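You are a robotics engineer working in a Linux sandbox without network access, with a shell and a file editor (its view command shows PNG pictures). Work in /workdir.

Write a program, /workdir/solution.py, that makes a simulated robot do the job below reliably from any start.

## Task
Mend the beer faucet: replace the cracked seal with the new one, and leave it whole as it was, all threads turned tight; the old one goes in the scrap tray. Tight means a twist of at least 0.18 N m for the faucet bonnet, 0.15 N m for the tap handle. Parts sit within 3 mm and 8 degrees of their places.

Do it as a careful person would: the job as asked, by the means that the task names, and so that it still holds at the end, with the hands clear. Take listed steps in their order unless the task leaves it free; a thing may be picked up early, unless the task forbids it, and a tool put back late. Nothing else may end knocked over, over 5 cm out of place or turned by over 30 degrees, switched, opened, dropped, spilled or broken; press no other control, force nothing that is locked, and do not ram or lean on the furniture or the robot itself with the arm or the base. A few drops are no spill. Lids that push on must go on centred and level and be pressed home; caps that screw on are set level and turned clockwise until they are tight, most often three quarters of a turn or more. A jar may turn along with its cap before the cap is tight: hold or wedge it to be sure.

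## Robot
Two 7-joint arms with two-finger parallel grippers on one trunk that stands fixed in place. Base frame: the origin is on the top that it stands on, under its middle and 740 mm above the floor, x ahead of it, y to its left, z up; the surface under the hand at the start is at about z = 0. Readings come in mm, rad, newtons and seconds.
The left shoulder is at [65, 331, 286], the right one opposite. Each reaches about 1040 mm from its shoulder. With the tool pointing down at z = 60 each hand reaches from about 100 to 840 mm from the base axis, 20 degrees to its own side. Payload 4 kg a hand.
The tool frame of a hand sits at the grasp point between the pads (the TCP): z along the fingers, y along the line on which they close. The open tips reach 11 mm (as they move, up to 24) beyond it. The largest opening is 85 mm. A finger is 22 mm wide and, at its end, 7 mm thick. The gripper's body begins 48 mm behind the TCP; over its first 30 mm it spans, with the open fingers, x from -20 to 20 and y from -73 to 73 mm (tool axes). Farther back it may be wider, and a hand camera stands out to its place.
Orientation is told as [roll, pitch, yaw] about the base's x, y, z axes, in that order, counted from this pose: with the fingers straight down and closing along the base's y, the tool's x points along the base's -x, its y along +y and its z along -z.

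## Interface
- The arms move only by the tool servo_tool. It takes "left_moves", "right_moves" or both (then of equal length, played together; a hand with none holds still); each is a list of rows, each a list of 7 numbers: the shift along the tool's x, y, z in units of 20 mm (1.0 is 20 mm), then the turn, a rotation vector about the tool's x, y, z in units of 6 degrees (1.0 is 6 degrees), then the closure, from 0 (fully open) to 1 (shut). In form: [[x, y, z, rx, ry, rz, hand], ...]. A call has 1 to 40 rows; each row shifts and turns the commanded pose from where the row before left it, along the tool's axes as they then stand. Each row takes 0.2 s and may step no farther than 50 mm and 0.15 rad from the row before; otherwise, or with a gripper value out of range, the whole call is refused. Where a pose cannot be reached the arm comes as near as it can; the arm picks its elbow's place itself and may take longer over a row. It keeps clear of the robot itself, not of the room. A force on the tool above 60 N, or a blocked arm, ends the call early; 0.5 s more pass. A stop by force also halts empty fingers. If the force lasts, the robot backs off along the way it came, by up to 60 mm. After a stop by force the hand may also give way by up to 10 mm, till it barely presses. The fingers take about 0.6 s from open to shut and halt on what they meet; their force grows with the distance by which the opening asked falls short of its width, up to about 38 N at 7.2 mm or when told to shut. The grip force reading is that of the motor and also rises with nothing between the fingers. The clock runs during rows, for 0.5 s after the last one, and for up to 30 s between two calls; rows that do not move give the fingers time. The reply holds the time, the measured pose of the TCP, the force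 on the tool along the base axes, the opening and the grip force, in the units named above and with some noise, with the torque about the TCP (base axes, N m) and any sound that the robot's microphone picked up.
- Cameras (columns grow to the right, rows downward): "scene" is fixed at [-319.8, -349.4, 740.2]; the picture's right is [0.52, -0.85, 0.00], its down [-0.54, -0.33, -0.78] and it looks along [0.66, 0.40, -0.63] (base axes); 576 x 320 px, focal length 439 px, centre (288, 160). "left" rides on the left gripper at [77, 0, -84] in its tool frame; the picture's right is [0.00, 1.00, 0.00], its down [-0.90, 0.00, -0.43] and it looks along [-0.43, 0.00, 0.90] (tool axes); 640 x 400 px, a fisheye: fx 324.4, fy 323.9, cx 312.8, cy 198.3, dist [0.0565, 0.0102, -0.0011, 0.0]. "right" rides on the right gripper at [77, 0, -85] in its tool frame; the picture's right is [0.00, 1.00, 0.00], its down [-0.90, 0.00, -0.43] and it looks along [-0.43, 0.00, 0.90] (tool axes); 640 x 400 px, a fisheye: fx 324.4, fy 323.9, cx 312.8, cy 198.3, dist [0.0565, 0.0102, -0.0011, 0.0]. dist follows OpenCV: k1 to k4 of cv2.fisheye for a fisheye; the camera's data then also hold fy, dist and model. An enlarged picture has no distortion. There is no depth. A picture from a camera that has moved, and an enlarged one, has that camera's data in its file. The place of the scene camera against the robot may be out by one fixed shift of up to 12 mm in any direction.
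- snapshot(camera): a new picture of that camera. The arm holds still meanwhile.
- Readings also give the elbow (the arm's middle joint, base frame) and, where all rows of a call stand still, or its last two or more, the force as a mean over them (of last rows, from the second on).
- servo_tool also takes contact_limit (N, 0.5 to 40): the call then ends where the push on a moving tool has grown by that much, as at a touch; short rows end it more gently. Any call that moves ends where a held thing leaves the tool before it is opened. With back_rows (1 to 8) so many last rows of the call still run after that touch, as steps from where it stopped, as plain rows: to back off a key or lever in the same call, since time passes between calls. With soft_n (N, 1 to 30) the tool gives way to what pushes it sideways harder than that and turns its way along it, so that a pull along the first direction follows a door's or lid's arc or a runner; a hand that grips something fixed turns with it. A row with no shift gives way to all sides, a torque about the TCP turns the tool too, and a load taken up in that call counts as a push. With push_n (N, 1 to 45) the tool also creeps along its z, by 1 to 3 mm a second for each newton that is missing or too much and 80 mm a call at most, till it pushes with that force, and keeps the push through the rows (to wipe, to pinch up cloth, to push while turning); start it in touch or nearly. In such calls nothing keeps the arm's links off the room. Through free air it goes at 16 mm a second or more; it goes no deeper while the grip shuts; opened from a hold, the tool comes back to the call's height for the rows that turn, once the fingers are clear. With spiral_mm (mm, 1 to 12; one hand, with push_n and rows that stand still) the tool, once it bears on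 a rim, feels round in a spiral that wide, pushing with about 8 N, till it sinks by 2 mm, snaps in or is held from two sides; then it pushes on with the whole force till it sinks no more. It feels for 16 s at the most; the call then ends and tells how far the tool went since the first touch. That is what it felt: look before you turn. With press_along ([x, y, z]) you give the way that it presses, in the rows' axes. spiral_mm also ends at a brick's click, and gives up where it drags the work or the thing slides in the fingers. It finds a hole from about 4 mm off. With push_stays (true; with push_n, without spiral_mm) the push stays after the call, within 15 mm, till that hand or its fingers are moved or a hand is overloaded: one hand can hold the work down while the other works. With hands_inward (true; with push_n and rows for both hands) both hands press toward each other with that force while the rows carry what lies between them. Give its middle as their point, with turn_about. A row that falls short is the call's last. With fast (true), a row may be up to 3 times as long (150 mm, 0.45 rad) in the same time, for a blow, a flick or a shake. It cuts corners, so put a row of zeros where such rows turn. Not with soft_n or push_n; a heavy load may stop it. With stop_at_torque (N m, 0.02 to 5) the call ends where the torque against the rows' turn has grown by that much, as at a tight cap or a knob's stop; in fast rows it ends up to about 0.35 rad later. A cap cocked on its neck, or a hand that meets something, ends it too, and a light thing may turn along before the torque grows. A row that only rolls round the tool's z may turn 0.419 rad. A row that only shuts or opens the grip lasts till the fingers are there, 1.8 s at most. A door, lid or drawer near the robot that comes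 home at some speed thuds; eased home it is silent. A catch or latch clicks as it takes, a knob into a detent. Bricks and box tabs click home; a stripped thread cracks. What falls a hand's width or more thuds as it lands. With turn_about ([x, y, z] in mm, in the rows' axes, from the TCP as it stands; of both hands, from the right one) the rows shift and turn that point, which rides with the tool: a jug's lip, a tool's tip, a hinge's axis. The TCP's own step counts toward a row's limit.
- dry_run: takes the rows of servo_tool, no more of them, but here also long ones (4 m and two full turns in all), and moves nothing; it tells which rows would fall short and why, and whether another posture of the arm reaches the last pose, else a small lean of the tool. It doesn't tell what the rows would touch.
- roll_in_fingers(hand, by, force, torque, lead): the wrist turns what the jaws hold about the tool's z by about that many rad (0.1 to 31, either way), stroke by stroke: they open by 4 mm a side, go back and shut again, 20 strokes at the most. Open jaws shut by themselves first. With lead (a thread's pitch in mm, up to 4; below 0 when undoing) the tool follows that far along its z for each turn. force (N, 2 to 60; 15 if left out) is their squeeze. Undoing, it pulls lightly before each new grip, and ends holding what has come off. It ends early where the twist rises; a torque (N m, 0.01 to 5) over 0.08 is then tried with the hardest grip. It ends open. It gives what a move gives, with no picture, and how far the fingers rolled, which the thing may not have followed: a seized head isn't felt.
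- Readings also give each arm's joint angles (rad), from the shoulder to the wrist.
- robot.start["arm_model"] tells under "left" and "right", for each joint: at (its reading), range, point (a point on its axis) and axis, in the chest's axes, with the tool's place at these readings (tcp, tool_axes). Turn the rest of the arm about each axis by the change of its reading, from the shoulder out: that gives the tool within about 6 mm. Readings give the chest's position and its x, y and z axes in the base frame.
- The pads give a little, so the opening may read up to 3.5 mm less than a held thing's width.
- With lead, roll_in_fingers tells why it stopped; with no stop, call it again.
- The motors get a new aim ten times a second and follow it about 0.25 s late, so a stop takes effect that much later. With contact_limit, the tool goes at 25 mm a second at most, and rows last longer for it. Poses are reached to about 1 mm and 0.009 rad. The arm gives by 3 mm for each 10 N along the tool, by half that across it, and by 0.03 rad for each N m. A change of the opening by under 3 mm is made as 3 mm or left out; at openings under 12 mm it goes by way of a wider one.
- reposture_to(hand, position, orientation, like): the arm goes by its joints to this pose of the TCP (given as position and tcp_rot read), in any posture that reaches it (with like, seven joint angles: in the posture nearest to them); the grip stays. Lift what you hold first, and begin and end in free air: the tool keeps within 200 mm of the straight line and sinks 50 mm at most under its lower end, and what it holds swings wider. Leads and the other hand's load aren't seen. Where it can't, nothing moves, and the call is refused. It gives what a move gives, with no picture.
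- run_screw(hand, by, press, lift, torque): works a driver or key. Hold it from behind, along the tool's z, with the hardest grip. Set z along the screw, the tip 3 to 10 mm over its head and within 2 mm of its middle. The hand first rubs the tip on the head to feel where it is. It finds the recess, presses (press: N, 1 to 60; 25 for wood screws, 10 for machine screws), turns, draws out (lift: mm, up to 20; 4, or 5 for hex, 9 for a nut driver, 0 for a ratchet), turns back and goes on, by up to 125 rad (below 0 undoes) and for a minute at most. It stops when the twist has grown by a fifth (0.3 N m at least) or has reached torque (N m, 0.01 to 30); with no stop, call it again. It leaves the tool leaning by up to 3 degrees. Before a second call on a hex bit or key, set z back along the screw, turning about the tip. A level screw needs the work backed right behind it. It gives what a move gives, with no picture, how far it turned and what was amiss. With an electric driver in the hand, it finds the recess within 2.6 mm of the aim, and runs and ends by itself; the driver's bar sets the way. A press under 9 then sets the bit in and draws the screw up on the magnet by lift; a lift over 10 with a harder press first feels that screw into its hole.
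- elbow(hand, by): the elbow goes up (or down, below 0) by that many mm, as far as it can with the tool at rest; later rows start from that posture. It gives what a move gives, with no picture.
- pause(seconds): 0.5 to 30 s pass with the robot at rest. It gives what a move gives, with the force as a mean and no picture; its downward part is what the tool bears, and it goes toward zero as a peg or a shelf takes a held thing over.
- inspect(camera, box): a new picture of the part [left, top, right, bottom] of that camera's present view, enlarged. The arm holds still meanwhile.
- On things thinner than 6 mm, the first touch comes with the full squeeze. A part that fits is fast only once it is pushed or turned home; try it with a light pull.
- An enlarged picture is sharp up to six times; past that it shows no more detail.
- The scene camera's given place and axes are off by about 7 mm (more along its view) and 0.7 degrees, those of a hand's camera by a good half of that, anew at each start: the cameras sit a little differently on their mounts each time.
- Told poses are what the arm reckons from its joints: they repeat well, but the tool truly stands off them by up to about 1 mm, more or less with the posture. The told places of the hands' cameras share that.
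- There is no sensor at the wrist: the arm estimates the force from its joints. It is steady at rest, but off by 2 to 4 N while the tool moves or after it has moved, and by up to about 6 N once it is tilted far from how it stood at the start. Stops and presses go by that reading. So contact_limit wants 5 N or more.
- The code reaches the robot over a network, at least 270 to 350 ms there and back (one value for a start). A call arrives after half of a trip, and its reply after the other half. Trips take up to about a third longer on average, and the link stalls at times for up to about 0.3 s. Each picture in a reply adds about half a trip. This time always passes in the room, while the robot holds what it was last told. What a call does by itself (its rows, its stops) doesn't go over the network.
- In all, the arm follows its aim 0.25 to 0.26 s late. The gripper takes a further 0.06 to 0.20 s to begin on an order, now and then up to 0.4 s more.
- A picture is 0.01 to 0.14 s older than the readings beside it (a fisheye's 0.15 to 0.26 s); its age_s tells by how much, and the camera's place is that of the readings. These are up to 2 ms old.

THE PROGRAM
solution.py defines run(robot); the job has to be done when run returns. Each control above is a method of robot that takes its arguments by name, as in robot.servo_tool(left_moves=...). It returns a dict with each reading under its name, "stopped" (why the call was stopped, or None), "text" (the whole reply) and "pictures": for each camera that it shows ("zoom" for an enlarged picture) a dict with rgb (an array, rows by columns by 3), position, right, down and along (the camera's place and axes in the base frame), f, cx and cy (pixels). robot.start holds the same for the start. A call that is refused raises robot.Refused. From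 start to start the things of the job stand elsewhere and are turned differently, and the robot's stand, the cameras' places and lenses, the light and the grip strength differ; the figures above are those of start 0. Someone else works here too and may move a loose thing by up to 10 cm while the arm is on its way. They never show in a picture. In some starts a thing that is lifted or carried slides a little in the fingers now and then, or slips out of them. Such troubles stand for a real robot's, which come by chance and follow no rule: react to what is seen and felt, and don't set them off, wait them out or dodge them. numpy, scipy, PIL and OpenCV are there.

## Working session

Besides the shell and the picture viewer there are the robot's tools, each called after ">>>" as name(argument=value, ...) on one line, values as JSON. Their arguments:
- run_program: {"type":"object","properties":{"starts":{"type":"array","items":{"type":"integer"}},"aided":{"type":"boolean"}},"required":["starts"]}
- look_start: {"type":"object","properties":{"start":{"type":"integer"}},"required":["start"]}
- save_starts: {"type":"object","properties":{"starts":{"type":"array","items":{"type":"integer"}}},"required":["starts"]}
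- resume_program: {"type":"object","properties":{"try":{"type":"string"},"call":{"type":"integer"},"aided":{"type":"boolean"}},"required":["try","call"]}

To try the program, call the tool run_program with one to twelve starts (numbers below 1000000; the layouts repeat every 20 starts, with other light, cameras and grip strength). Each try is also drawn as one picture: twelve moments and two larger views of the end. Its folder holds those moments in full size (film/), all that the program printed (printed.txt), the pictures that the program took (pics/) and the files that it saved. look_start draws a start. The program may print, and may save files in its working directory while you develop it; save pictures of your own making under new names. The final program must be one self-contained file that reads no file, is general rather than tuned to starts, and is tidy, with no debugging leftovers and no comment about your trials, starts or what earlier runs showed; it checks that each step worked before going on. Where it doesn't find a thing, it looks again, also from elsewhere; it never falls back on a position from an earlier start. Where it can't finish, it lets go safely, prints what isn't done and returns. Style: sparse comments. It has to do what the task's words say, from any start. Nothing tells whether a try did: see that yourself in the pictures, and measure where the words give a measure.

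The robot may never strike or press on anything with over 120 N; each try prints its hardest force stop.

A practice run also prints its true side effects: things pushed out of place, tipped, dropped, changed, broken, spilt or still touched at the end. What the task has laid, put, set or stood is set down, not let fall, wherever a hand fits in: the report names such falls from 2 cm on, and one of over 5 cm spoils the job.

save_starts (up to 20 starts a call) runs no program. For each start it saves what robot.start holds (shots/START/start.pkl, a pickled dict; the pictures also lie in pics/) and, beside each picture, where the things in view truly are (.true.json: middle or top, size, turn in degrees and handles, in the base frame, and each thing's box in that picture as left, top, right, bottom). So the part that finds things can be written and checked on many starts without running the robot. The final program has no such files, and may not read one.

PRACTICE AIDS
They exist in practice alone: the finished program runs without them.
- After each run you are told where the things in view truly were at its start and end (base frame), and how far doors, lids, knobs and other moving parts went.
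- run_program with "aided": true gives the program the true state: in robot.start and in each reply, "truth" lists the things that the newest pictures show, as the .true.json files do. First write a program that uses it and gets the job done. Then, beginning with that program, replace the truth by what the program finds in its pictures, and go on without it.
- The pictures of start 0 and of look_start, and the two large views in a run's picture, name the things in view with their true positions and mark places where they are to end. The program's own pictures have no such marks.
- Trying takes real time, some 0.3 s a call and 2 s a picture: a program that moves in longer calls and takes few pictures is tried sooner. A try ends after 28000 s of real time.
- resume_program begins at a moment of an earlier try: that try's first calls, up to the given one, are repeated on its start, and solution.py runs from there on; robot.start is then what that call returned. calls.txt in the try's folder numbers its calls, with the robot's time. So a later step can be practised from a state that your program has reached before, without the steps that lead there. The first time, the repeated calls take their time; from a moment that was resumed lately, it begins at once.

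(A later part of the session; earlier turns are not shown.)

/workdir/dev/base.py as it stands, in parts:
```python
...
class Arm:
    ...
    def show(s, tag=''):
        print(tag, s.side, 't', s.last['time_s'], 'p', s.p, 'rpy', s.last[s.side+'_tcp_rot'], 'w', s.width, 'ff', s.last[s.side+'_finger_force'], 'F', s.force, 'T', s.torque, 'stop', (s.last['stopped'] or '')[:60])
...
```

```bash
cd /workdir && ls runs runs/013_start1 && cat runs/013_start1/printed.txt | cut -c1-260 | head -150
```

```text
runs:
002_start0
003_start0
004_start0
005_start0
006_start0
007_start0
008_start0
009_start0
010_start0
011_start0
012_start14
012_start16
012_start3
012_start5
013_start1
013_start3

runs/013_start1:
calls.txt
data.pkl
film
film.png
pics
printed.txt
solution.py
main right 281.81021982887705 202.6305461424021
spots [array([243., 110.]), array([313., -50.]), array([313.,  30.]), array([ 303., -120.])]
  66.8 undo     handle  tcp [173.2  -9.9 159.5] w 28.1 part [173.0, -10.0, 137.0] 177.0 0 inhand [ 0.3 -0.1 22.5] 
  76.1 undo     handle  tcp [172.5 -10.2 160.8] w 26.3 part [173.0, -10.0, 138.0] 67.0 0 inhand [-0.4 -0.  22.8] 
  86.5 undo     handle  tcp [173.1 -10.2 162.2] w 26.6 part [173.0, -10.0, 139.0] -24.0 0 inhand [ 0.2  0.2 23.2] 
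  95.6 undo     handle  tcp [172.9 -10.1 164. ] w 26.6 part [173.0, -10.0, 140.0] -114.0 0 inhand [ 0. -0. 24.] 
 105.2 undo     handle  tcp [173.1 -10.1 164.5] w 26.6 part [173.0, -10.0, 140.0] 156.0 0 inhand [ 0.2  0.1 24.5] 
 106.7 pull     handle  tcp [173.  -10.1 164.5] w 26.6 part [173.0, -10.0, 140.0] 156.0 0 inhand [ 0.1  0.1 24.5] ['stopped in row 3 (right hand): the force on the tool changed by as much as was asked; the commanded ']
 117.0 undo     handle  tcp [173.5  -9.8 164.8] w 26.6 part [173.0, -10.0, 141.0] 66.0 0 inhand [ 0.5 -0.1 23.8] 
 118.8 off      handle  tcp [173.2 -10.6 172.7] w 26.6 part [173.0, -11.0, 149.0] 66.0 0 inhand [ 0.3 -0.3 23.7] 
 120.0 lifted   handle  tcp [173.  -10.  182.3] w 26.6 part [173.0, -10.0, 159.0] 67.0 1 inhand [-0.   0.  23.3] 
 126.4 carried  handle  tcp [ 302.8 -119.9   87.2] w 26.6 part [303.0, -120.0, 64.0] -98.0 0 inhand [ 0.   0.2 23.2] 
 126.4 seen     handle  tcp [ 302.8 -119.9   87.2] w 26.6 part [303.0, -120.0, 64.0] -98.0 0 inhand [ 0.   0.2 23.2] 
 130.1 down     handle  tcp [ 302.9 -119.7   57.8] w 26.6 part [303.0, -120.0, 34.0] -98.0 0 inhand [-0.1  0.3 23.8] ['stopped in row 6 (right hand): the force on the tool changed by as much as was asked; the commanded ']
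 132.9 let go   handle  tcp [ 302.7 -119.6  117.1] w 42.9 part [303.0, -120.0, 34.0] -98.0 0 inhand [-0.2  0.5 83.1] 
 140.6 grip     ferrule tcp [173.4  -9.8 119.9] w 19.2 part [173.0, -10.0, 100.0] 138.0 0 inhand [-0.3 -0.2 19.9] 
 142.8 lifted   ferrule tcp [173.2 -10.5 151.2] w 19.2 part [173.0, -11.0, 132.0] 138.0 1 inhand [-0.6 -0.1 19.2] 
 146.1 carried  ferrule tcp [313.4  29.4  56.1] w 19.2 part [313.0, 29.0, 37.0] 122.0 1 inhand [-0.6 -0.2 19.1] 
 146.1 seen     ferrule tcp [313.4  29.4  56.1] w 19.2 part [313.0, 29.0, 37.0] 122.0 1 inhand [-0.6 -0.2 19.1] 
 150.0 down     ferrule tcp [312.9  30.2  25.7] w 19.2 part [313.0, 30.0, 6.0] 122.0 1 inhand [-0.1  0.1 19.7] ['stopped in row 7 (right hand): the force on the tool changed by as much as was asked; the commanded ']
 152.6 let go   ferrule tcp [312.9  29.9  86. ] w 36.6 part [313.0, 30.0, 6.0] 122.0 0 inhand [ 0.3  0.  80. ] 
 169.1 undo     bonnet  tcp [173.7 -10.1  98.2] w 28.9 part [173.0, -10.0, 82.0] 44.0 1 inhand [ 0.5  0.4 16.2] 
 170.9 off      bonnet  tcp [173.7 -10.3 106.5] w 28.9 part [173.0, -11.0, 91.0] 44.0 1 inhand [ 0.9 -0.4 15.5] 
 173.7 lifted   bonnet  tcp [174.1 -10.  155. ] w 28.9 part [174.0, -10.0, 139.0] 43.0 1 inhand [ 0.  0. 16.] 
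 180.7 carried  bonnet  tcp [313.8 -51.   59.7] w 28.9 part [314.0, -51.0, 44.0] -125.0 1 inhand [ 0.2  0.1 15.7] 
 180.7 seen     bonnet  tcp [313.8 -51.   59.7] w 28.9 part [314.0, -51.0, 44.0] -125.0 1 inhand [ 0.2  0.1 15.7] 
 185.0 down     bonnet  tcp [313.2 -50.1  29.1] w 28.9 part [313.0, -50.0, 13.0] -125.0 0 inhand [-0.1 -0.2 16.1] ['stopped in row 8 (right hand): the force on the tool changed by as much as was asked; the commanded ']
 187.8 let go   bonnet  tcp [313.5 -50.2  88.5] w 45.9 part [313.0, -50.0, 13.0] -125.0 0 inhand [-0.3 -0.5 75.5] 
 195.6 grip     ring    tcp [172.9 -10.4 103.3] w 17.0 part [173.0, -10.0, 82.0] -90.0 0 inhand [ 0.4 -0.1 21.3] 
 198.4 lifted   ring    tcp [173.6 -10.4 151. ] w 17.0 part [174.0, -10.0, 130.0] -90.0 0 inhand [ 0.5  0.2 21. ] 
 201.7 carried  ring    tcp [243.1 109.8  54.9] w 17.0 part [243.0, 110.0, 34.0] -93.0 0 inhand [ 0.1 -0.2 20.9] 
 201.7 seen     ring    tcp [243.1 109.8  54.9] w 17.0 part [243.0, 110.0, 34.0] -93.0 0 inhand [ 0.1 -0.2 20.9] 
 205.8 down     ring    tcp [243.3 110.   25.2] w 17.0 part [244.0, 110.0, 4.0] -93.0 0 inhand [ 0.3  0.6 21.2] ['stopped in row 8 (right hand): the force on the tool changed by as much as was asked; the commanded ']
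 208.4 let go   ring    tcp [242.9 109.8  85.7] w 34.4 part [244.0, 110.0, 4.0] -93.0 0 inhand [ 0.6  0.8 81.7] 
 215.9 grip     old     tcp [173.   -9.9  94.2] w 17.0 part [173.0, -10.0, 74.0] -90.0 0 inhand [-0.2  0.  20.2] 
 222.1 tray     old     tcp [116.  172.2 129.6] w 17.0 part [116.0, 172.0, 109.0] -76.0 0 inhand [-0.2 -0.  20.6] 
 226.6 down     old     tcp [116.  172.6  29.2] w 17.0 part [116.0, 172.0, 9.0] -76.0 0 inhand [-0.6  0.  20.2] ['stopped in row 8 (right hand): the force on the tool changed by as much as was asked; the commanded ']
 229.4 let go   old     tcp [116.2 171.7 130. ] w 32.6 part [116.0, 172.0, 9.0] -76.0 0 inhand [  0.3  -0.5 121. ] 
 234.4 known    new     tcp [173.5 -10.6 149.9] w 42.5 part [231.0, -106.0, 5.0] 13.0 0 inhand [-71.4  86.1 144.5] 
 239.3 above    new     tcp [ 230.3 -106.2   84.8] w 42.5 part [231.0, -106.0, 5.0] 13.0 0 inhand [ 0.8 -0.2 79.8] 
 242.1 at       new     tcp [ 230.9 -106.1   25.2] w 42.5 part [231.0, -106.0, 5.0] 13.0 0 inhand [ 0.  -0.2 20.2] 
 244.3 grip     new     tcp [ 230.9 -106.    25.4] w 18.5 part [231.0, -106.0, 5.0] 12.0 0 inhand [ 0.  -0.1 20.4] 
 249.3 over     new     tcp [172.8 -10.1 151.3] w 18.5 part [173.0, -10.0, 130.0] 110.0 1 inhand [ 0.2  0.2 21.3] 
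 249.3 seen     new     tcp [172.8 -10.1 151.3] w 18.5 part [173.0, -10.0, 130.0] 110.0 1 inhand [ 0.2  0.2 21.3] 
 255.5 down     new     tcp [173.   -9.8  94.2] w 18.5 part [173.0, -10.0, 74.0] 110.0 0 inhand [-0.1  0.1 20.2] ['stopped in row 18 (right hand): the force on the tool changed by as much as was asked; the commanded']
 258.9 done     new     tcp [172.6  -9.6 150.3] w 32.6 part [173.0, -10.0, 74.0] 110.0 0 inhand [-0.4  0.5 76.3] 
 260.6 known    ring    tcp [172.7  -9.6 150.4] w 42.5 part [244.0, 110.0, 4.0] -93.0 0 inhand [136.2  27.7 146.7] 
 263.7 above    ring    tcp [244.1 110.2  85.8] w 42.5 part [244.0, 110.0, 4.0] -93.0 0 inhand [-0.4 -0.  81.8] 
 266.7 at       ring    tcp [244.1 110.7  25.8] w 42.5 part [244.0, 110.0, 4.0] -93.0 0 inhand [-0.7  0.2 21.8] 
 268.6 grip     ring    tcp [244.1 110.7  25.9] w 17.0 part [244.0, 110.0, 4.0] -92.0 0 inhand [-0.7  0.2 21.9] 
 271.9 over     ring    tcp [173.   -9.8 151.9] w 17.0 part [173.0, -10.0, 130.0] -89.0 0 inhand [-0.2  0.2 21.9] 
 271.9 seen     ring    tcp [173.   -9.8 151.9] w 17.0 part [173.0, -10.0, 130.0] -89.0 0 inhand [-0.2  0.2 21.9] 
 277.6 down     ring    tcp [172.7  -9.9 103.9] w 17.0 part [173.0, -10.0, 82.0] -89.0 0 inhand [ 0.   0.3 21.9] ['stopped in row 15 (right hand): the force on the tool changed by as much as was asked; the commanded']
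 281.1 done     ring    tcp [173.   -9.8 149.6] w 32.6 part [173.0, -10.0, 82.0] -89.0 0 inhand [-0.2  0.1 67.6] 
 282.8 known    bonnet  tcp [173.1  -9.7 149.9] w 54.4 part [313.0, -50.0, 13.0] -125.0 0 inhand [  8.4 145.3 136.9] 
 286.1 above    bonnet  tcp [312.4 -49.8  88.7] w 54.4 part [313.0, -50.0, 13.0] -125.0 0 inhand [ 0.7  0.5 75.7] 
 288.9 at       bonnet  tcp [312.7 -50.   29. ] w 54.4 part [313.0, -50.0, 13.0] -125.0 0 inhand [ 0.3  0.2 16. ] 
 291.3 grip     bonnet  tcp [312.9 -50.   29.1] w 28.9 part [313.0, -50.0, 13.0] -126.0 0 inhand [ 0.1  0.1 16.1] 
 294.7 over     bonnet  tcp [172.8  -9.9 154.7] w 28.9 part [173.0, -10.0, 139.0] -92.0 0 inhand [ 0.   0.3 15.7] 
 294.7 seen     bonnet  tcp [172.8  -9.9 154.7] w 28.9 part [173.0, -10.0, 139.0] -92.0 0 inhand [ 0.   0.3 15.7] 
 301.4 down     bonnet  tcp [173.1 -10.4  97.4] w 28.9 part [173.0, -10.0, 81.0] -92.0 0 inhand [ 0.4 -0.2 16.4] ['stopped in row 19 (right hand): the force on the tool changed by as much as was asked; the commanded']
 312.5 turn     bonnet  tcp [173.1 -10.   95.7] w 29.2 part [173.0, -10.0, 80.0] 2.0 0 inhand [-0.   0.1 15.7] 
 322.1 turn     bonnet  tcp [173.  -10.1  95.6] w 28.9 part [173.0, -10.0, 79.0] 98.0 0 inhand [-0.1 -0.  16.6] 
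 338.2 test     bonnet  tcp [173.1  -9.8  94.9] w 44.4 part [173.0, -10.0, 79.0] 52.0 0 inhand [-0.1  0.1 15.9] ['fingers rolled: 0.803', 'strokes: 1']
 350.1 turn     bonnet  tcp [173.   -9.8  93.5] w 29.6 part [173.0, -10.0, 78.0] 142.0 0 inhand [ 0.2  0.1 15.5] 
 359.6 turn     bonnet  tcp [173.1  -9.8  93.1] w 29.2 part [173.0, -10.0, 77.0] -107.0 0 inhand [ 0.1  0.3 16.1] 
 368.7 turn     bonnet  tcp [173.2 -10.   92.9] w 29.2 part [173.0, -10.0, 77.0] -115.0 0 inhand [-0.1  0.2 15.9] 
 392.3 test     bonnet  tcp [172.6 -10.6  91.3] w 44.0 part [173.0, -10.0, 77.0] -115.0 0 inhand [ 0.7 -0.1 14.3] ['fingers rolled: 0.349', 'strokes: 2', 'stopped: the twist at the wrist rose to the torque asked for']
 403.8 done     bonnet  tcp [172.2 -10.6 149.5] w 40.7 part [173.0, -10.0, 77.0] -115.0 0 inhand [ 1.   0.4 72.5] 
 405.5 known    ferrule tcp [172.3 -10.5 149.7] w 44.8 part [313.0, 30.0, 6.0] 122.0 0 inhand [ 84.8 119.3 143.8] 
 408.7 above    ferrule tcp [313.1  30.3  85.7] w 44.8 part [313.0, 30.0, 6.0] 122.0 0 inhand [-0.3  0.1 79.7] 
 411.4 at       ferrule tcp [312.4  29.4  26.2] w 44.8 part [313.0, 30.0, 6.0] 122.0 0 inhand [ 0.8  0.1 20.2] 
 413.2 grip     ferrule tcp [312.6  29.4  26.4] w 19.2 part [313.0, 30.0, 6.0] 122.0 0 inhand [ 0.7 -0.  20.4] 
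 416.6 over     ferrule tcp [172.5 -10.1 152.1] w 19.2 part [173.0, -9.0, 132.0] 138.0 0 inhand [ 1.3  0.2 20.1] 
 416.6 seen     ferrule tcp [172.5 -10.1 152.1] w 19.2 part [173.0, -9.0, 132.0] 138.0 0 inhand [ 1.3  0.2 20.1] 
 421.7 down     ferrule tcp [173.2  -9.9 116.1] w 19.2 part [173.0, -9.0, 96.0] 138.0 0 inhand [ 0.8 -0.5 20.1] ['stopped in row 11 (right hand): the force on the tool changed by as much as was asked; the commanded']
 425.1 done     ferrule tcp [172.8 -10.1 150.3] w 34.8 part [173.0, -9.0, 96.0] 138.0 0 inhand [ 1.2 -0.2 54.3] 
 426.9 known    handle  tcp [173.  -10.  150.5] w 50.7 part [303.0, -120.0, 34.0] -98.0 0 inhand [-59.7 159.5 116.5] 
 430.2 above    handle  tcp [ 303.2 -119.9  117.1] w 50.7 part [303.0, -120.0, 34.0] -98.0 0 inhand [-0.1 -0.3 83.1] 
 433.2 at       handle  tcp [ 303.1 -120.1   57.4] w 50.7 part [303.0, -120.0, 34.0] -98.0 0 inhand [-0.  -0.2 23.4] 
 435.1 grip     handle  tcp [ 303.  -120.    57.4] w 26.6 part [303.0, -120.0, 34.0] -98.0 0 inhand [ 0.  -0.1 23.4] 
 438.1 over     handle  tcp [172.3 -10.1 183.4] w 26.6 part [172.0, -10.0, 160.0] -68.0 1 inhand [-0.1 -0.2 23.4] 
 438.1 seen     handle  tcp [172.3 -10.1 183.4] w 26.6 part [172.0, -10.0, 160.0] -68.0 1 inhand [-0.1 -0.2 23.4] 
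 441.7 down     handle  tcp [173.2  -9.9 164.1] w 26.6 part [173.0, -10.0, 141.0] -68.0 0 inhand [-0.1 -0.2 23.1] ['stopped in row 5 (right hand): the force on the tool changed by as much as was asked; the commanded ']
 452.1 turn     handle  tcp [172.8  -9.9 163.3] w 26.3 part [173.0, -10.0, 140.0] 23.0 0 inhand [ 0.2 -0.1 23.3] 
 461.6 turn     handle  tcp [172.8  -9.7 162.2] w 26.3 part [173.0, -10.0, 139.0] 114.0 0 inhand [ 0.4  0.  23.2] 
 477.5 test     handle  tcp [172.7 -10.1 161.8] w 38.9 part [173.0, -10.0, 139.0] 68.0 0 inhand [ 0.4  0.  22.8] ['fingers rolled: 0.803', 'strokes: 1']
 488.9 turn     handle  tcp [173.2 -10.2 161.7] w 26.3 part [173.0, -10.0, 138.0] 159.0 0 inhand [-0.1  0.1 23.7] 
 498.1 turn     handle  tcp [173.3 -10.2 160.1] w 25.9 part [173.0, -10.0, 137.0] -110.0 0 inhand [-0.3  0.3 23.1] 
 507.7 turn     handle  tcp [172.9 -10.3 158.7] w 25.9 part [173.0, -10.0, 136.0] -19.0 0 inhand [-0.2 -0.2 22.7] 
 517.0 turn     handle  tcp [172.7  -9.3 158.3] w 27.4 part [173.0, -10.0, 136.0] -101.0 0 inhand [ 0.8  0.2 22.3] 
 526.5 turn     handle  tcp [172.8  -9.4 157.1] w 27.4 part [173.0, -10.0, 136.0] -102.0 0 inhand [ 0.6  0.2 21.1] 
 547.8 test     handle  tcp [173.1  -9.9 156. ] w 39.2 part [173.0, -10.0, 136.0] -102.0 0 inhand [-0.1 -0.1 20. ] ['fingers rolled: 0.0', 'strokes: 2', 'stopped: the twist at the wrist rose to the torque asked for']
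 558.3 done     handle  tcp [173.2  -9.9 200.5] w 39.2 part [173.0, -10.0, 136.0] -102.0 0 inhand [ 0.1 -0.2 64.5] 
```

```bash
cd /workdir && cat runs/013_start3/printed.txt | cut -c1-200 | grep -v -E "undo|turn  " | head -120; cat dev/mont.py; python3 -c "
import pickle
d=pickle.load(open('runs/013_start1/data.pkl','rb'))
for i,e in enumerate(d): print(i,e['tag'],e['side'],e['p'],{k:v for k,v in e['pic'].items() if k in('f','cx','cy')})
print(d[0]['pic'].keys()); print(d[-1]['truth'])
"
```

```text
main left 143.42245291445826 383.7606629194296
   resync [-1.8 -0.3  0.9] 0.007564432525679829
   resync [ 2.  -0.4  1.6] 0.0066040548267089555
spots [array([ 113., -120.]), array([293., -40.]), array([ 363., -200.]), array([ 363., -120.])]
 120.4 pull     handle  tcp [ 222.4 -160.9  165.2] w 26.7 part [223.0, -160.0, 140.0] 150.0 0 inhand [ 1.2  0.1 25.2] ['stopped in row 4 (left hand): the force on the tool changed by as much as was as
 133.7 off      handle  tcp [ 223.4 -159.8  173.2] w 26.5 part [224.0, -160.0, 150.0] 60.0 0 inhand [ 0.   0.5 23.2] 
 134.9 lifted   handle  tcp [ 223.  -159.6  182.4] w 26.5 part [224.0, -159.0, 159.0] 60.0 0 inhand [ 0.9  0.5 23.4] 
 139.4 carried  handle  tcp [ 363.8 -119.1   86.8] w 26.5 part [364.0, -119.0, 63.0] -36.0 1 inhand [ 0.1 -0.1 23.8] 
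 139.4 seen     handle  tcp [ 363.8 -119.1   86.8] w 26.5 part [364.0, -119.0, 63.0] -36.0 1 inhand [ 0.1 -0.1 23.8] 
 143.5 down     handle  tcp [ 363.7 -119.7   57.6] w 26.5 part [364.0, -119.0, 34.0] -36.0 1 inhand [-0.1 -0.7 23.6] ['stopped in row 8 (left hand): the force on the tool changed by as much as was ask
 146.3 let go   handle  tcp [ 363.6 -120.2  116.8] w 42.8 part [364.0, -119.0, 34.0] -36.0 0 inhand [-0.5 -1.1 82.8] 
 154.1 grip     ferrule tcp [ 222.8 -159.4  120.3] w 20.4 part [224.0, -160.0, 100.0] 141.0 0 inhand [ 1.1 -0.9 20.3] 
 156.4 lifted   ferrule tcp [ 222.9 -159.3  150.8] w 20.4 part [223.0, -160.0, 131.0] 141.0 0 inhand [ 0.8  0.2 19.8] 
 159.7 carried  ferrule tcp [ 362.4 -199.1   55.2] w 20.4 part [363.0, -200.0, 35.0] 152.0 0 inhand [ 1.1 -0.1 20.2] 
 159.7 seen     ferrule tcp [ 362.4 -199.1   55.2] w 20.4 part [363.0, -200.0, 35.0] 152.0 0 inhand [ 1.1 -0.1 20.2] 
 163.8 down     ferrule tcp [ 363.1 -200.2   26. ] w 20.4 part [364.0, -201.0, 6.0] 152.0 0 inhand [ 1.2 -0.4 20. ] ['stopped in row 8 (left hand): the force on the tool changed by as much as was aske
 166.5 let go   ferrule tcp [ 362.7 -200.    86.5] w 37.2 part [364.0, -201.0, 6.0] 152.0 0 inhand [ 1.7 -0.8 80.5] 
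 184.9 off      bonnet  tcp [ 222.6 -159.6  106.2] w 28.8 part [223.0, -159.0, 90.0] 50.0 0 inhand [ 0.7  0.1 16.2] 
 187.7 lifted   bonnet  tcp [ 223.2 -160.   154.5] w 28.8 part [224.0, -160.0, 138.0] 50.0 0 inhand [ 0.4  0.7 16.5] 
 193.5 carried  bonnet  tcp [293.3 -39.6  59.4] w 28.8 part [293.0, -39.0, 43.0] -70.0 0 inhand [-0.7 -0.1 16.4] 
 193.5 seen     bonnet  tcp [293.3 -39.6  59.4] w 28.8 part [293.0, -39.0, 43.0] -70.0 0 inhand [-0.7 -0.1 16.4] 
 197.6 down     bonnet  tcp [293.3 -39.9  29. ] w 28.8 part [294.0, -40.0, 13.0] -70.0 0 inhand [ 0.5 -0.5 16. ] ['stopped in row 8 (left hand): the force on the tool changed by as much as was asked; 
 200.5 let go   bonnet  tcp [293.6 -40.2  88.9] w 46.1 part [294.0, -40.0, 13.0] -70.0 0 inhand [ 0.  -0.4 75.9] 
 208.3 grip     ring    tcp [ 223.1 -159.8  103.1] w 17.6 part [224.0, -160.0, 82.0] -100.0 3 inhand [ 0.5 -0.7 21.1] 
 211.1 lifted   ring    tcp [ 223.3 -160.   150.7] w 17.6 part [224.0, -160.0, 130.0] -100.0 3 inhand [ 0.3 -0.6 20.7] 
 214.3 carried  ring    tcp [ 113.1 -119.5   55.3] w 17.6 part [113.0, -120.0, 35.0] -112.0 3 inhand [ 0.5  0.1 20.3] 
 214.3 seen     ring    tcp [ 113.1 -119.5   55.3] w 17.6 part [113.0, -120.0, 35.0] -112.0 3 inhand [ 0.5  0.1 20.3] 
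 218.3 down     ring    tcp [ 113.3 -120.8   24.5] w 17.2 part [114.0, -121.0, 4.0] -109.0 0 inhand [ 0.3 -0.7 20.5] ['stopped in row 8 (left hand): the force on the tool changed by as much as was ask
 221.0 let go   ring    tcp [ 113.1 -119.7   85.5] w 34.4 part [114.0, -121.0, 4.0] -108.0 0 inhand [ 1.4 -0.9 81.5] 
 228.2 grip     old     tcp [ 223.  -160.3   94.8] w 17.2 part [223.0, -160.0, 74.0] -92.0 0 inhand [-0.2 -0.  20.8] 
 234.6 tray     old     tcp [157.6  -4.1 129.9] w 17.2 part [158.0, -4.0, 109.0] -94.0 0 inhand [ 0.  -0.4 20.9] 
 239.2 down     old     tcp [156.9  -5.4  29.7] w 17.2 part [157.0, -5.0, 9.0] -94.0 0 inhand [-0.4 -0.2 20.7] ['stopped in row 8 (left hand): the force on the tool changed by as much as was asked; th
 242.0 let go   old     tcp [156.9  -5.2 129.5] w 32.1 part [157.0, -5.0, 9.0] -95.0 0 inhand [ -0.4  -0.  120.5] 
 247.0 known    new     tcp [ 222.7 -160.3  150.4] w 42.0 part [71.0, -187.0, 5.0] -29.0 0 inhand [-23.  152.7 145. ] 
 251.4 above    new     tcp [  70.7 -187.5   85.9] w 42.0 part [71.0, -187.0, 5.0] -29.0 0 inhand [-0.3 -0.7 80.9] 
 254.4 at       new     tcp [  70.9 -187.2   25.3] w 42.0 part [71.0, -187.0, 5.0] -29.0 0 inhand [-0.1 -0.2 20.3] 
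 256.8 grip     new     tcp [  70.8 -187.3   25.6] w 18.1 part [71.0, -187.0, 5.0] -30.0 0 inhand [-0.2 -0.4 20.6] 
 260.0 over     new     tcp [ 222.7 -160.4  151.7] w 18.1 part [223.0, -160.0, 131.0] -35.0 0 inhand [-0.3 -0.3 20.7] 
 260.0 seen     new     tcp [ 222.7 -160.4  151.7] w 18.1 part [223.0, -160.0, 131.0] -35.0 0 inhand [-0.3 -0.3 20.7] 
 266.1 down     new     tcp [ 222.8 -160.3   94.5] w 18.1 part [223.0, -160.0, 74.0] -35.0 0 inhand [-0.3 -0.4 20.5] 
 270.0 done     new     tcp [ 222.8 -159.6  151.1] w 32.1 part [223.0, -160.0, 74.0] -35.0 0 inhand [ 0.4 -0.4 77.1] 
 271.8 known    ring    tcp [ 222.8 -159.7  151.4] w 42.0 part [114.0, -121.0, 4.0] -108.0 0 inhand [-71.4  90.3 147.7] 
 274.7 above    ring    tcp [ 114.  -121.1   86.4] w 42.0 part [114.0, -121.0, 4.0] -108.0 0 inhand [-0.1 -0.3 82.4] 
 277.8 at       ring    tcp [ 113.9 -120.5   25.3] w 42.0 part [114.0, -121.0, 4.0] -108.0 0 inhand [ 0.5 -0.1 21.3] 
 280.2 grip     ring    tcp [ 113.9 -120.8   25.7] w 18.1 part [114.0, -121.0, 4.0] -95.0 0 inhand [ 0.2 -0.1 21.7] 
 283.2 over     ring    tcp [ 223.2 -160.2  151.8] w 18.1 part [223.0, -160.0, 130.0] -84.0 0 inhand [-0.2  0.1 21.8] 
 283.2 seen     ring    tcp [ 223.2 -160.2  151.8] w 18.1 part [223.0, -160.0, 130.0] -84.0 0 inhand [-0.2  0.1 21.8] 
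 289.1 down     ring    tcp [ 222.6 -159.6  103.6] w 18.1 part [223.0, -159.0, 82.0] -84.0 0 inhand [-0.4 -0.6 21.6] ['stopped in row 15 (left hand): the force on the tool changed by as much as was as
 292.8 done     ring    tcp [ 222.7 -160.   149.8] w 32.1 part [223.0, -159.0, 82.0] -84.0 0 inhand [-0.9 -0.6 67.8] 
 294.5 known    bonnet  tcp [ 222.6 -160.1  150.1] w 54.0 part [294.0, -40.0, 13.0] -70.0 0 inhand [ -91.7 -105.7  136.9] 
 297.8 above    bonnet  tcp [293.7 -40.   88.7] w 53.6 part [294.0, -40.0, 13.0] -70.0 0 inhand [ 0.2 -0.3 75.7] 
 300.6 at       bonnet  tcp [293.6 -40.1  28.8] w 54.0 part [294.0, -40.0, 13.0] -70.0 0 inhand [ 0.1 -0.4 15.8] 
 303.1 grip     bonnet  tcp [293.6 -40.3  29. ] w 28.8 part [293.0, -40.0, 13.0] -71.0 0 inhand [-0.6  0.3 16. ] 
 306.3 over     bonnet  tcp [ 223.1 -159.5  155.1] w 28.8 part [223.0, -159.0, 139.0] -84.0 0 inhand [-0.5 -0.1 16.1] 
 306.3 seen     bonnet  tcp [ 223.1 -159.5  155.1] w 28.8 part [223.0, -159.0, 139.0] -84.0 0 inhand [-0.5 -0.1 16.1] 
 312.9 down     bonnet  tcp [ 222.8 -160.5   97. ] w 28.8 part [223.0, -160.0, 81.0] -85.0 0 inhand [-0.4 -0.4 16. ] ['stopped in row 18 (left hand): the force on the tool changed by as much as was as
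 349.5 test     bonnet  tcp [ 222.5 -160.    94.7] w 44.0 part [223.0, -160.0, 79.0] 51.0 0 inhand [-0.2 -0.4 15.7] ['fingers rolled: 0.803', 'strokes: 1']
 405.1 test     bonnet  tcp [ 222.6 -160.4   90.8] w 44.0 part [223.0, -160.0, 77.0] -112.0 0 inhand [-0.3 -0.5 13.8] ['fingers rolled: 0.0', 'strokes: 2', 'stopped: the twist at the wrist rose to the
 416.5 done     bonnet  tcp [ 222.  -160.   150.1] w 41.2 part [223.0, -160.0, 77.0] -112.0 0 inhand [ 0.5 -0.8 73.1] 
 418.6 known    ferrule tcp [ 222.  -160.   150.4] w 45.2 part [364.0, -201.0, 6.0] 152.0 0 inhand [  84.3 -121.3  144.5] 
 421.8 above    ferrule tcp [ 363.6 -200.8   85.4] w 45.2 part [364.0, -201.0, 6.0] 152.0 0 inhand [ 0.5 -0.4 79.4] 
 424.6 at       ferrule tcp [ 363.4 -201.1   26.1] w 45.2 part [364.0, -201.0, 6.0] 152.0 0 inhand [ 0.3 -0.6 20.1] 
 426.6 grip     ferrule tcp [ 363.4 -201.2   26.3] w 20.4 part [364.0, -201.0, 6.0] 152.0 0 inhand [ 0.2 -0.7 20.3] 
 429.8 over     ferrule tcp [ 222.8 -160.6  152.1] w 20.4 part [223.0, -160.0, 132.0] 140.0 0 inhand [-0.6 -0.4 20.1] 
 429.8 seen     ferrule tcp [ 222.8 -160.6  152.1] w 20.4 part [223.0, -160.0, 132.0] 140.0 0 inhand [-0.6 -0.4 20.1] 
 434.9 down     ferrule tcp [ 222.8 -160.7  116.1] w 20.4 part [223.0, -160.0, 96.0] 140.0 0 inhand [-0.6 -0.4 20.1] ['stopped in row 11 (left hand): the force on the tool changed by as much as was as
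 438.5 done     ferrule tcp [ 222.5 -160.4  149.7] w 35.1 part [223.0, -160.0, 96.0] 140.0 0 inhand [-0.3 -0.6 53.7] 
 440.5 known    handle  tcp [ 222.5 -160.3  150. ] w 50.4 part [364.0, -119.0, 34.0] -36.0 0 inhand [   5.  -147.3  116. ] 
 443.6 above    handle  tcp [ 364.1 -118.8  116.9] w 50.4 part [364.0, -119.0, 34.0] -36.0 0 inhand [ 0.4  0.2 82.9] 
 446.5 at       handle  tcp [ 364.3 -118.6   56.3] w 50.4 part [364.0, -119.0, 34.0] -36.0 0 inhand [ 0.1  0.5 22.3] 
 448.4 grip     handle  tcp [ 364.3 -118.8   56.8] w 27.6 part [364.0, -119.0, 34.0] -36.0 1 inhand [-0.   0.3 22.8] 
 451.2 over     handle  tcp [ 222.8 -160.4  183.1] w 27.6 part [223.0, -160.0, 160.0] -63.0 1 inhand [-0.4 -0.4 23.1] 
 451.2 seen     handle  tcp [ 222.8 -160.4  183.1] w 27.6 part [223.0, -160.0, 160.0] -63.0 1 inhand [-0.4 -0.4 23.1] 
 455.0 down     handle  tcp [ 222.7 -160.3  163.6] w 27.2 part [223.0, -160.0, 141.0] -63.0 0 inhand [-0.3 -0.4 22.6] 
 493.0 test     handle  tcp [ 222.8 -159.9  157.2] w 39.2 part [223.0, -160.0, 139.0] 70.0 0 inhand [ 0.  -0.2 18.2] ['fingers rolled: 0.803', 'strokes: 1']
 567.7 test     handle  tcp [ 222.8 -160.5  151.7] w 41.2 part [223.0, -160.0, 136.0] -101.0 0 inhand [-0.4 -0.3 15.7] ['fingers rolled: 0.0', 'strokes: 2', 'stopped: the twist at the wrist rose to th
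 578.7 done     handle  tcp [ 222.5 -160.1  200.4] w 38.4 part [223.0, -160.0, 136.0] -101.0 0 inhand [ 0.2 -0.8 64.4] 
import sys
from PIL import Image, ImageDraw
import os
# usage: mont.py out cols [opts] files
out=sys.argv[1]; cols=int(sys.argv[2]); fs=sys.argv[3:]
sc=1.0; flip=False
while fs and fs[0].startswith('-'):
    o=fs.pop(0)
    if o=='-f': flip=True
    else: sc=float(o[1:])
ims=[Image.open(f).convert('RGB') for f in fs]
if flip: ims=[i.rotate(180) for i in ims]
ims=[i.resize((int(i.width*sc),int(i.height*sc)),Image.LANCZOS) for i in ims]
w=max(i.width for i in ims); h=max(i.height for i in ims)
rows=(len(ims)+cols-1)//cols
W=Image.new('RGB',(w*cols,h*rows))
for k,(i,f) in enumerate(zip(ims,fs)):
    d=ImageDraw.Draw(i); t='/'.join(f.split('/')[-3:]).replace('/pics','').replace('.png','')
    d.rectangle([0,0,6*len(t)+4,11],fill=(0,0,0)); d.text((2,0),t,fill=(255,255,0))
    W.paste(i,(w*(k%cols),h*(k//cols)))
W.save(out)
0 survey right [320.  -29.5 349.6] {'f': 324.4, 'cx': 312.8, 'cy': 198.3}
1 survey right [320.1 -29.9 350.4] {'f': 324.4, 'cx': 312.8, 'cy': 198.3}
2 survey right [319.8 -29.7 350.6] {'f': 324.4, 'cx': 312.8, 'cy': 198.3}
3 survey right [319.7 -29.5 350.2] {'f': 324.4, 'cx': 312.8, 'cy': 198.3}
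4 survey right [173.  -10.2 300.3] {'f': 324.4, 'cx': 312.8, 'cy': 198.3}
5 survey right [172.6  -9.8 299.9] {'f': 324.4, 'cx': 312.8, 'cy': 198.3}
6 survey right [173.1 -10.  300.4] {'f': 324.4, 'cx': 312.8, 'cy': 198.3}
7 survey right [173.2 -10.5 300.1] {'f': 324.4, 'cx': 312.8, 'cy': 198.3}
8 faucet right [173.3 -10.  200.3] {'f': 978.5, 'cx': 319.0, 'cy': 290.6}
9 faucet right [173.  -10.  200.4] {'f': 978.5, 'cx': 326.0, 'cy': 290.6}
10 faucet right [173.5  -9.3 200.2] {'f': 977.8, 'cx': 319.2, 'cy': 283.8}
11 faucet right [172.8  -9.9 199.5] {'f': 977.8, 'cx': 319.2, 'cy': 287.1}
12 held handle right [ 302.8 -119.9   87.2] {'f': 844.6, 'cx': 322.5, 'cy': 149.3}
13 stack ferrule right [173.   -9.9 150.3] {'f': 1687.3, 'cx': 318.7, 'cy': 235.0}
14 held ferrule right [313.4  29.4  56.1] {'f': 1642.8, 'cx': 324.2, 'cy': -9.0}
15 stack bonnet right [173.3 -10.3 150.2] {'f': 1687.3, 'cx': 324.0, 'cy': 235.0}
16 held bonnet right [313.8 -51.   59.7] {'f': 1631.5, 'cx': 324.2, 'cy': -38.8}
17 stack ring right [172.6 -10.3 149.5] {'f': 1687.3, 'cx': 318.7, 'cy': 235.0}
18 held ring right [243.1 109.8  54.9] {'f': 1646.5, 'cx': 323.9, 'cy': 1.3}
19 stack old right [173.3 -10.6 149.8] {'f': 1689.3, 'cx': 324.4, 'cy': 240.2}
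20 tray right [116.  172.2 129.6] {'f': 324.4, 'cx': 312.8, 'cy': 198.3}
21 tray done right [116.2 171.7 130. ] {'f': 324.4, 'cx': 312.8, 'cy': 198.3}
22 stack bare right [173.4 -10.8 149.7] {'f': 1689.3, 'cx': 329.6, 'cy': 234.6}
23 above new right [ 230.3 -106.2   84.8] {'f': 324.4, 'cx': 312.8, 'cy': 198.3}
24 near new right [ 230.3 -106.2   84.8] {'f': 2043.5, 'cx': 325.3, 'cy': 347.7}
25 at new right [ 230.9 -106.1   25.2] {'f': 1644.7, 'cx': 324.2, 'cy': -3.8}
26 over new right [172.8 -10.1 151.3] {'f': 1646.5, 'cx': 323.9, 'cy': 1.3}
27 done new right [172.6  -9.6 150.3] {'f': 1687.3, 'cx': 318.7, 'cy': 229.4}
28 above ring right [244.1 110.2  85.8] {'f': 324.4, 'cx': 312.8, 'cy': 198.3}
29 near ring right [244.1 110.2  85.8] {'f': 2043.5, 'cx': 325.3, 'cy': 341.3}
30 at ring right [244.1 110.7  25.8] {'f': 1646.5, 'cx': 318.7, 'cy': 1.3}
31 over ring right [173.   -9.8 151.9] {'f': 1646.5, 'cx': 318.7, 'cy': 1.3}
32 done ring right [173.   -9.8 149.6] {'f': 1687.3, 'cx': 324.0, 'cy': 229.4}
33 above bonnet right [312.4 -49.8  88.7] {'f': 324.4, 'cx': 312.8, 'cy': 198.3}
34 near bonnet right [312.4 -49.8  88.7] {'f': 2046.4, 'cx': 318.4, 'cy': 321.6}
35 at bonnet right [312.7 -50.   29. ] {'f': 1633.4, 'cx': 318.8, 'cy': -33.8}
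36 over bonnet right [172.8  -9.9 154.7] {'f': 1631.5, 'cx': 324.2, 'cy': -38.8}
37 done bonnet right [172.2 -10.6 149.5] {'f': 1687.3, 'cx': 318.7, 'cy': 240.3}
38 above ferrule right [313.1  30.3  85.7] {'f': 324.4, 'cx': 312.8, 'cy': 198.3}
39 near ferrule right [313.1  30.3  85.7] {'f': 2043.5, 'cx': 324.8, 'cy': 334.9}
40 at ferrule right [312.4  29.4  26.2] {'f': 1646.5, 'cx': 318.7, 'cy': 1.3}
41 over ferrule right [172.5 -10.1 152.1] {'f': 1644.7, 'cx': 324.2, 'cy': -3.8}
42 done ferrule right [172.8 -10.1 150.3] {'f': 1687.3, 'cx': 318.7, 'cy': 240.3}
43 above handle right [ 303.2 -119.9  117.1] {'f': 324.4, 'cx': 312.8, 'cy': 198.3}
44 near handle right [ 303.2 -119.9  117.1] {'f': 1101.9, 'cx': 322.8, 'cy': 339.5}
45 at handle right [ 303.1 -120.1   57.4] {'f': 844.6, 'cx': 322.5, 'cy': 149.3}
46 over handle right [172.3 -10.1 183.4] {'f': 844.6, 'cx': 319.1, 'cy': 149.3}
47 done handle right [173.2  -9.9 200.5] {'f': 978.5, 'cx': 322.4, 'cy': 290.6}
dict_keys(['position', 'right', 'down', 'along', 'f', 'cx', 'cy', 'fy', 'dist', 'model', 'age_s', 'rgb'])
{'new seal': {'name': 'new seal', 'centre': [173.0, -10.0, 73.0], 'size': [18.0, 18.0, 9.0], 'yaw': 109.0, 'tilt': 0, 'foot_top_z': [69.0, 78.0]}, 'brass ferrule': {'name': 'brass ferrule', 'centre': [173.0, -9.0, 96.0], 'size': [21.0, 21.0, 12.0], 'yaw': 138.0, 'tilt': 0, 'foot_top_z': [90.0, 102.0]}, 'faucet bonnet': {'name': 'faucet bonnet', 'centre': [173.0, -10.0, 77.0], 'size': [30.0, 30.0, 26.0], 'yaw': -116.0, 'tilt': 0, 'foot_top_z': [64.0, 90.0]}, 'tap handle': {'name': 'tap handle', 'centre': [173.0, -10.0, 136.0], 'size': [27.0, 27.0, 68.0], 'yaw': -102.0, 'tilt': 0, 'foot_top_z': [102.0, 170.0]}, 'scrap': {'name': 'scrap', 'top': [116.0, 172.0, 4.0], 'size': [104.0, 79.0], 'yaw': -91.0}, 'faucet leaflet':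 {'name': 'faucet leaflet', 'centre': [504.0, 54.0, 133.0], 'size': [420.0, 193.0, 265.0], 'yaw': -86.0, 'tilt': 0, 'foot_top_z': [0.0, 265.0]}, 'long brown tile': {'name': 'long brown tile', 'centre': [278.0, 305.0, 6.0], 'size': [81.0, 25.0, 12.0], 'yaw': -90.0, 'tilt': 0, 'foot_top_z': [0.0, 12.0]}, 'peg block': {'name': 'peg block', 'centre': [220.0, -200.0, 12.0], 'size': [50.0, 170.0, 23.0], 'yaw': -90.0, 'tilt': 0, 'foot_top_z': [0.0, 23.0]}, 'mosaic sample': {'name': 'mosaic sample', 'centre': [399.0, 590.0, 77.0], 'size': [248.0, 127.0, 154.0], 'yaw': -90.0, 'tilt': 0, 'foot_top_z': [0.0, 154.0]}, 'scrap tray': {'name': 'scrap tray', 'centre': [116.0, 172.0, 11.0], 'size': [110.0, 85.0, 22.0], 'yaw': -91.0, 'tilt': 0, 'foot_top_z': [0.0, 22.0]}, 'short white tile': {'name': 'short white tile', 'centre': [145.0, 275.0, 6.0], 'size': [53.0, 25.0, 12.0], 'yaw': 0.0, 'tilt': 0, 'foot_top_z': [0.0, 12.0]}, 'short black tile': {'name': 'short black tile', 'centre': [220.0, 320.0, 6.0], 'size': [53.0, 25.0, 12.0], 'yaw': -90.0, 'tilt': 0, 'foot_top_z': [0.0, 12.0]}, 'small teal tile': {'name': 'small teal tile', 'centre': [140.0, 334.0, 6.0], 'size': [25.0, 25.0, 12.0], 'yaw': -90.0, 'tilt': 0, 'foot_top_z': [0.0, 12.0]}, 'large cream tile': {'name': 'large cream tile', 'centre': [155.0, 405.0, 6.0], 'size': [81.0, 53.0, 12.0], 'yaw': 0.0, 'tilt': 0, 'foot_top_z': [0.0, 12.0]}, 'square black tile': {'name': 'square black tile', 'centre': [255.0, 405.0, 6.0], 'size': [53.0, 53.0, 12.0], 'yaw': -90.0, 'tilt': 0, 'foot_top_z': [0.0, 12.0]}, 'wiring chart': {'name': 'wiring chart', 'centre': [756.0, 20.0, 133.0], 'size': [420.0, 192.0, 265.0], 'yaw': 90.0, 'tilt': 0, 'foot_top_z': [0.0, 265.0]}, 'friction ring': {'name': 'friction ring', 'centre': [173.0, -10.0, 82.0], 'size':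 [18.0, 18.0, 8.0], 'yaw': -90.0, 'tilt': 0, 'foot_top_z': [78.0, 86.0]}, 'cracked seal': {'name': 'cracked seal', 'centre': [116.0, 172.0, 9.0], 'size': [18.0, 18.0, 9.0], 'yaw': -76.0, 'tilt': 0, 'foot_top_z': [4.0, 13.0]}}
```

```bash
cd /workdir && mkdir -p /tmp/v && cat > dev/show.py <<'E'
import sys,pickle,cv2,numpy as np
# show.py out cols scale run:idx,idx run:tag ...
out=sys.argv[1]; cols=int(sys.argv[2]); sc=float(sys.argv[3]); ims=[]
for a in sys.argv[4:]:
    r,sel=a.split(':'); d=pickle.load(open(f'runs/{r}/data.pkl','rb'))
    for s in sel.split(','):
        idx=[int(s)] if s.lstrip('-').isdigit() else [i for i,e in enumerate(d) if e['tag'].startswith(s.replace('_',' '))]
        for i in idx:
            im=cv2.imdecode(d[i]['pic']['rgb'],1)[:,:,::-1].copy(); im=cv2.resize(im,None,fx=sc,fy=sc,interpolation=cv2.INTER_AREA)
            cv2.putText(im,f"{r} {i} {d[i]['tag']}",(3,12),0,0.42,(0,255,255),1); ims.append(im)
w=max(i.shape[1] for i in ims); h=max(i.shape[0] for i in ims); rows=(len(ims)+cols-1)//cols
W=np.zeros((rows*h,cols*w,3),np.uint8)
for k,i in enumerate(ims): W[k//cols*h:k//cols*h+i.shape[0],k%cols*w:k%cols*w+i.shape[1]]=i
cv2.imwrite(out,W); print(W.shape)
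E
python3 dev/show.py /tmp/v/a.png 5 0.55 013_start1:over,stack,near
```

```text
(1056, 1760, 3)
```

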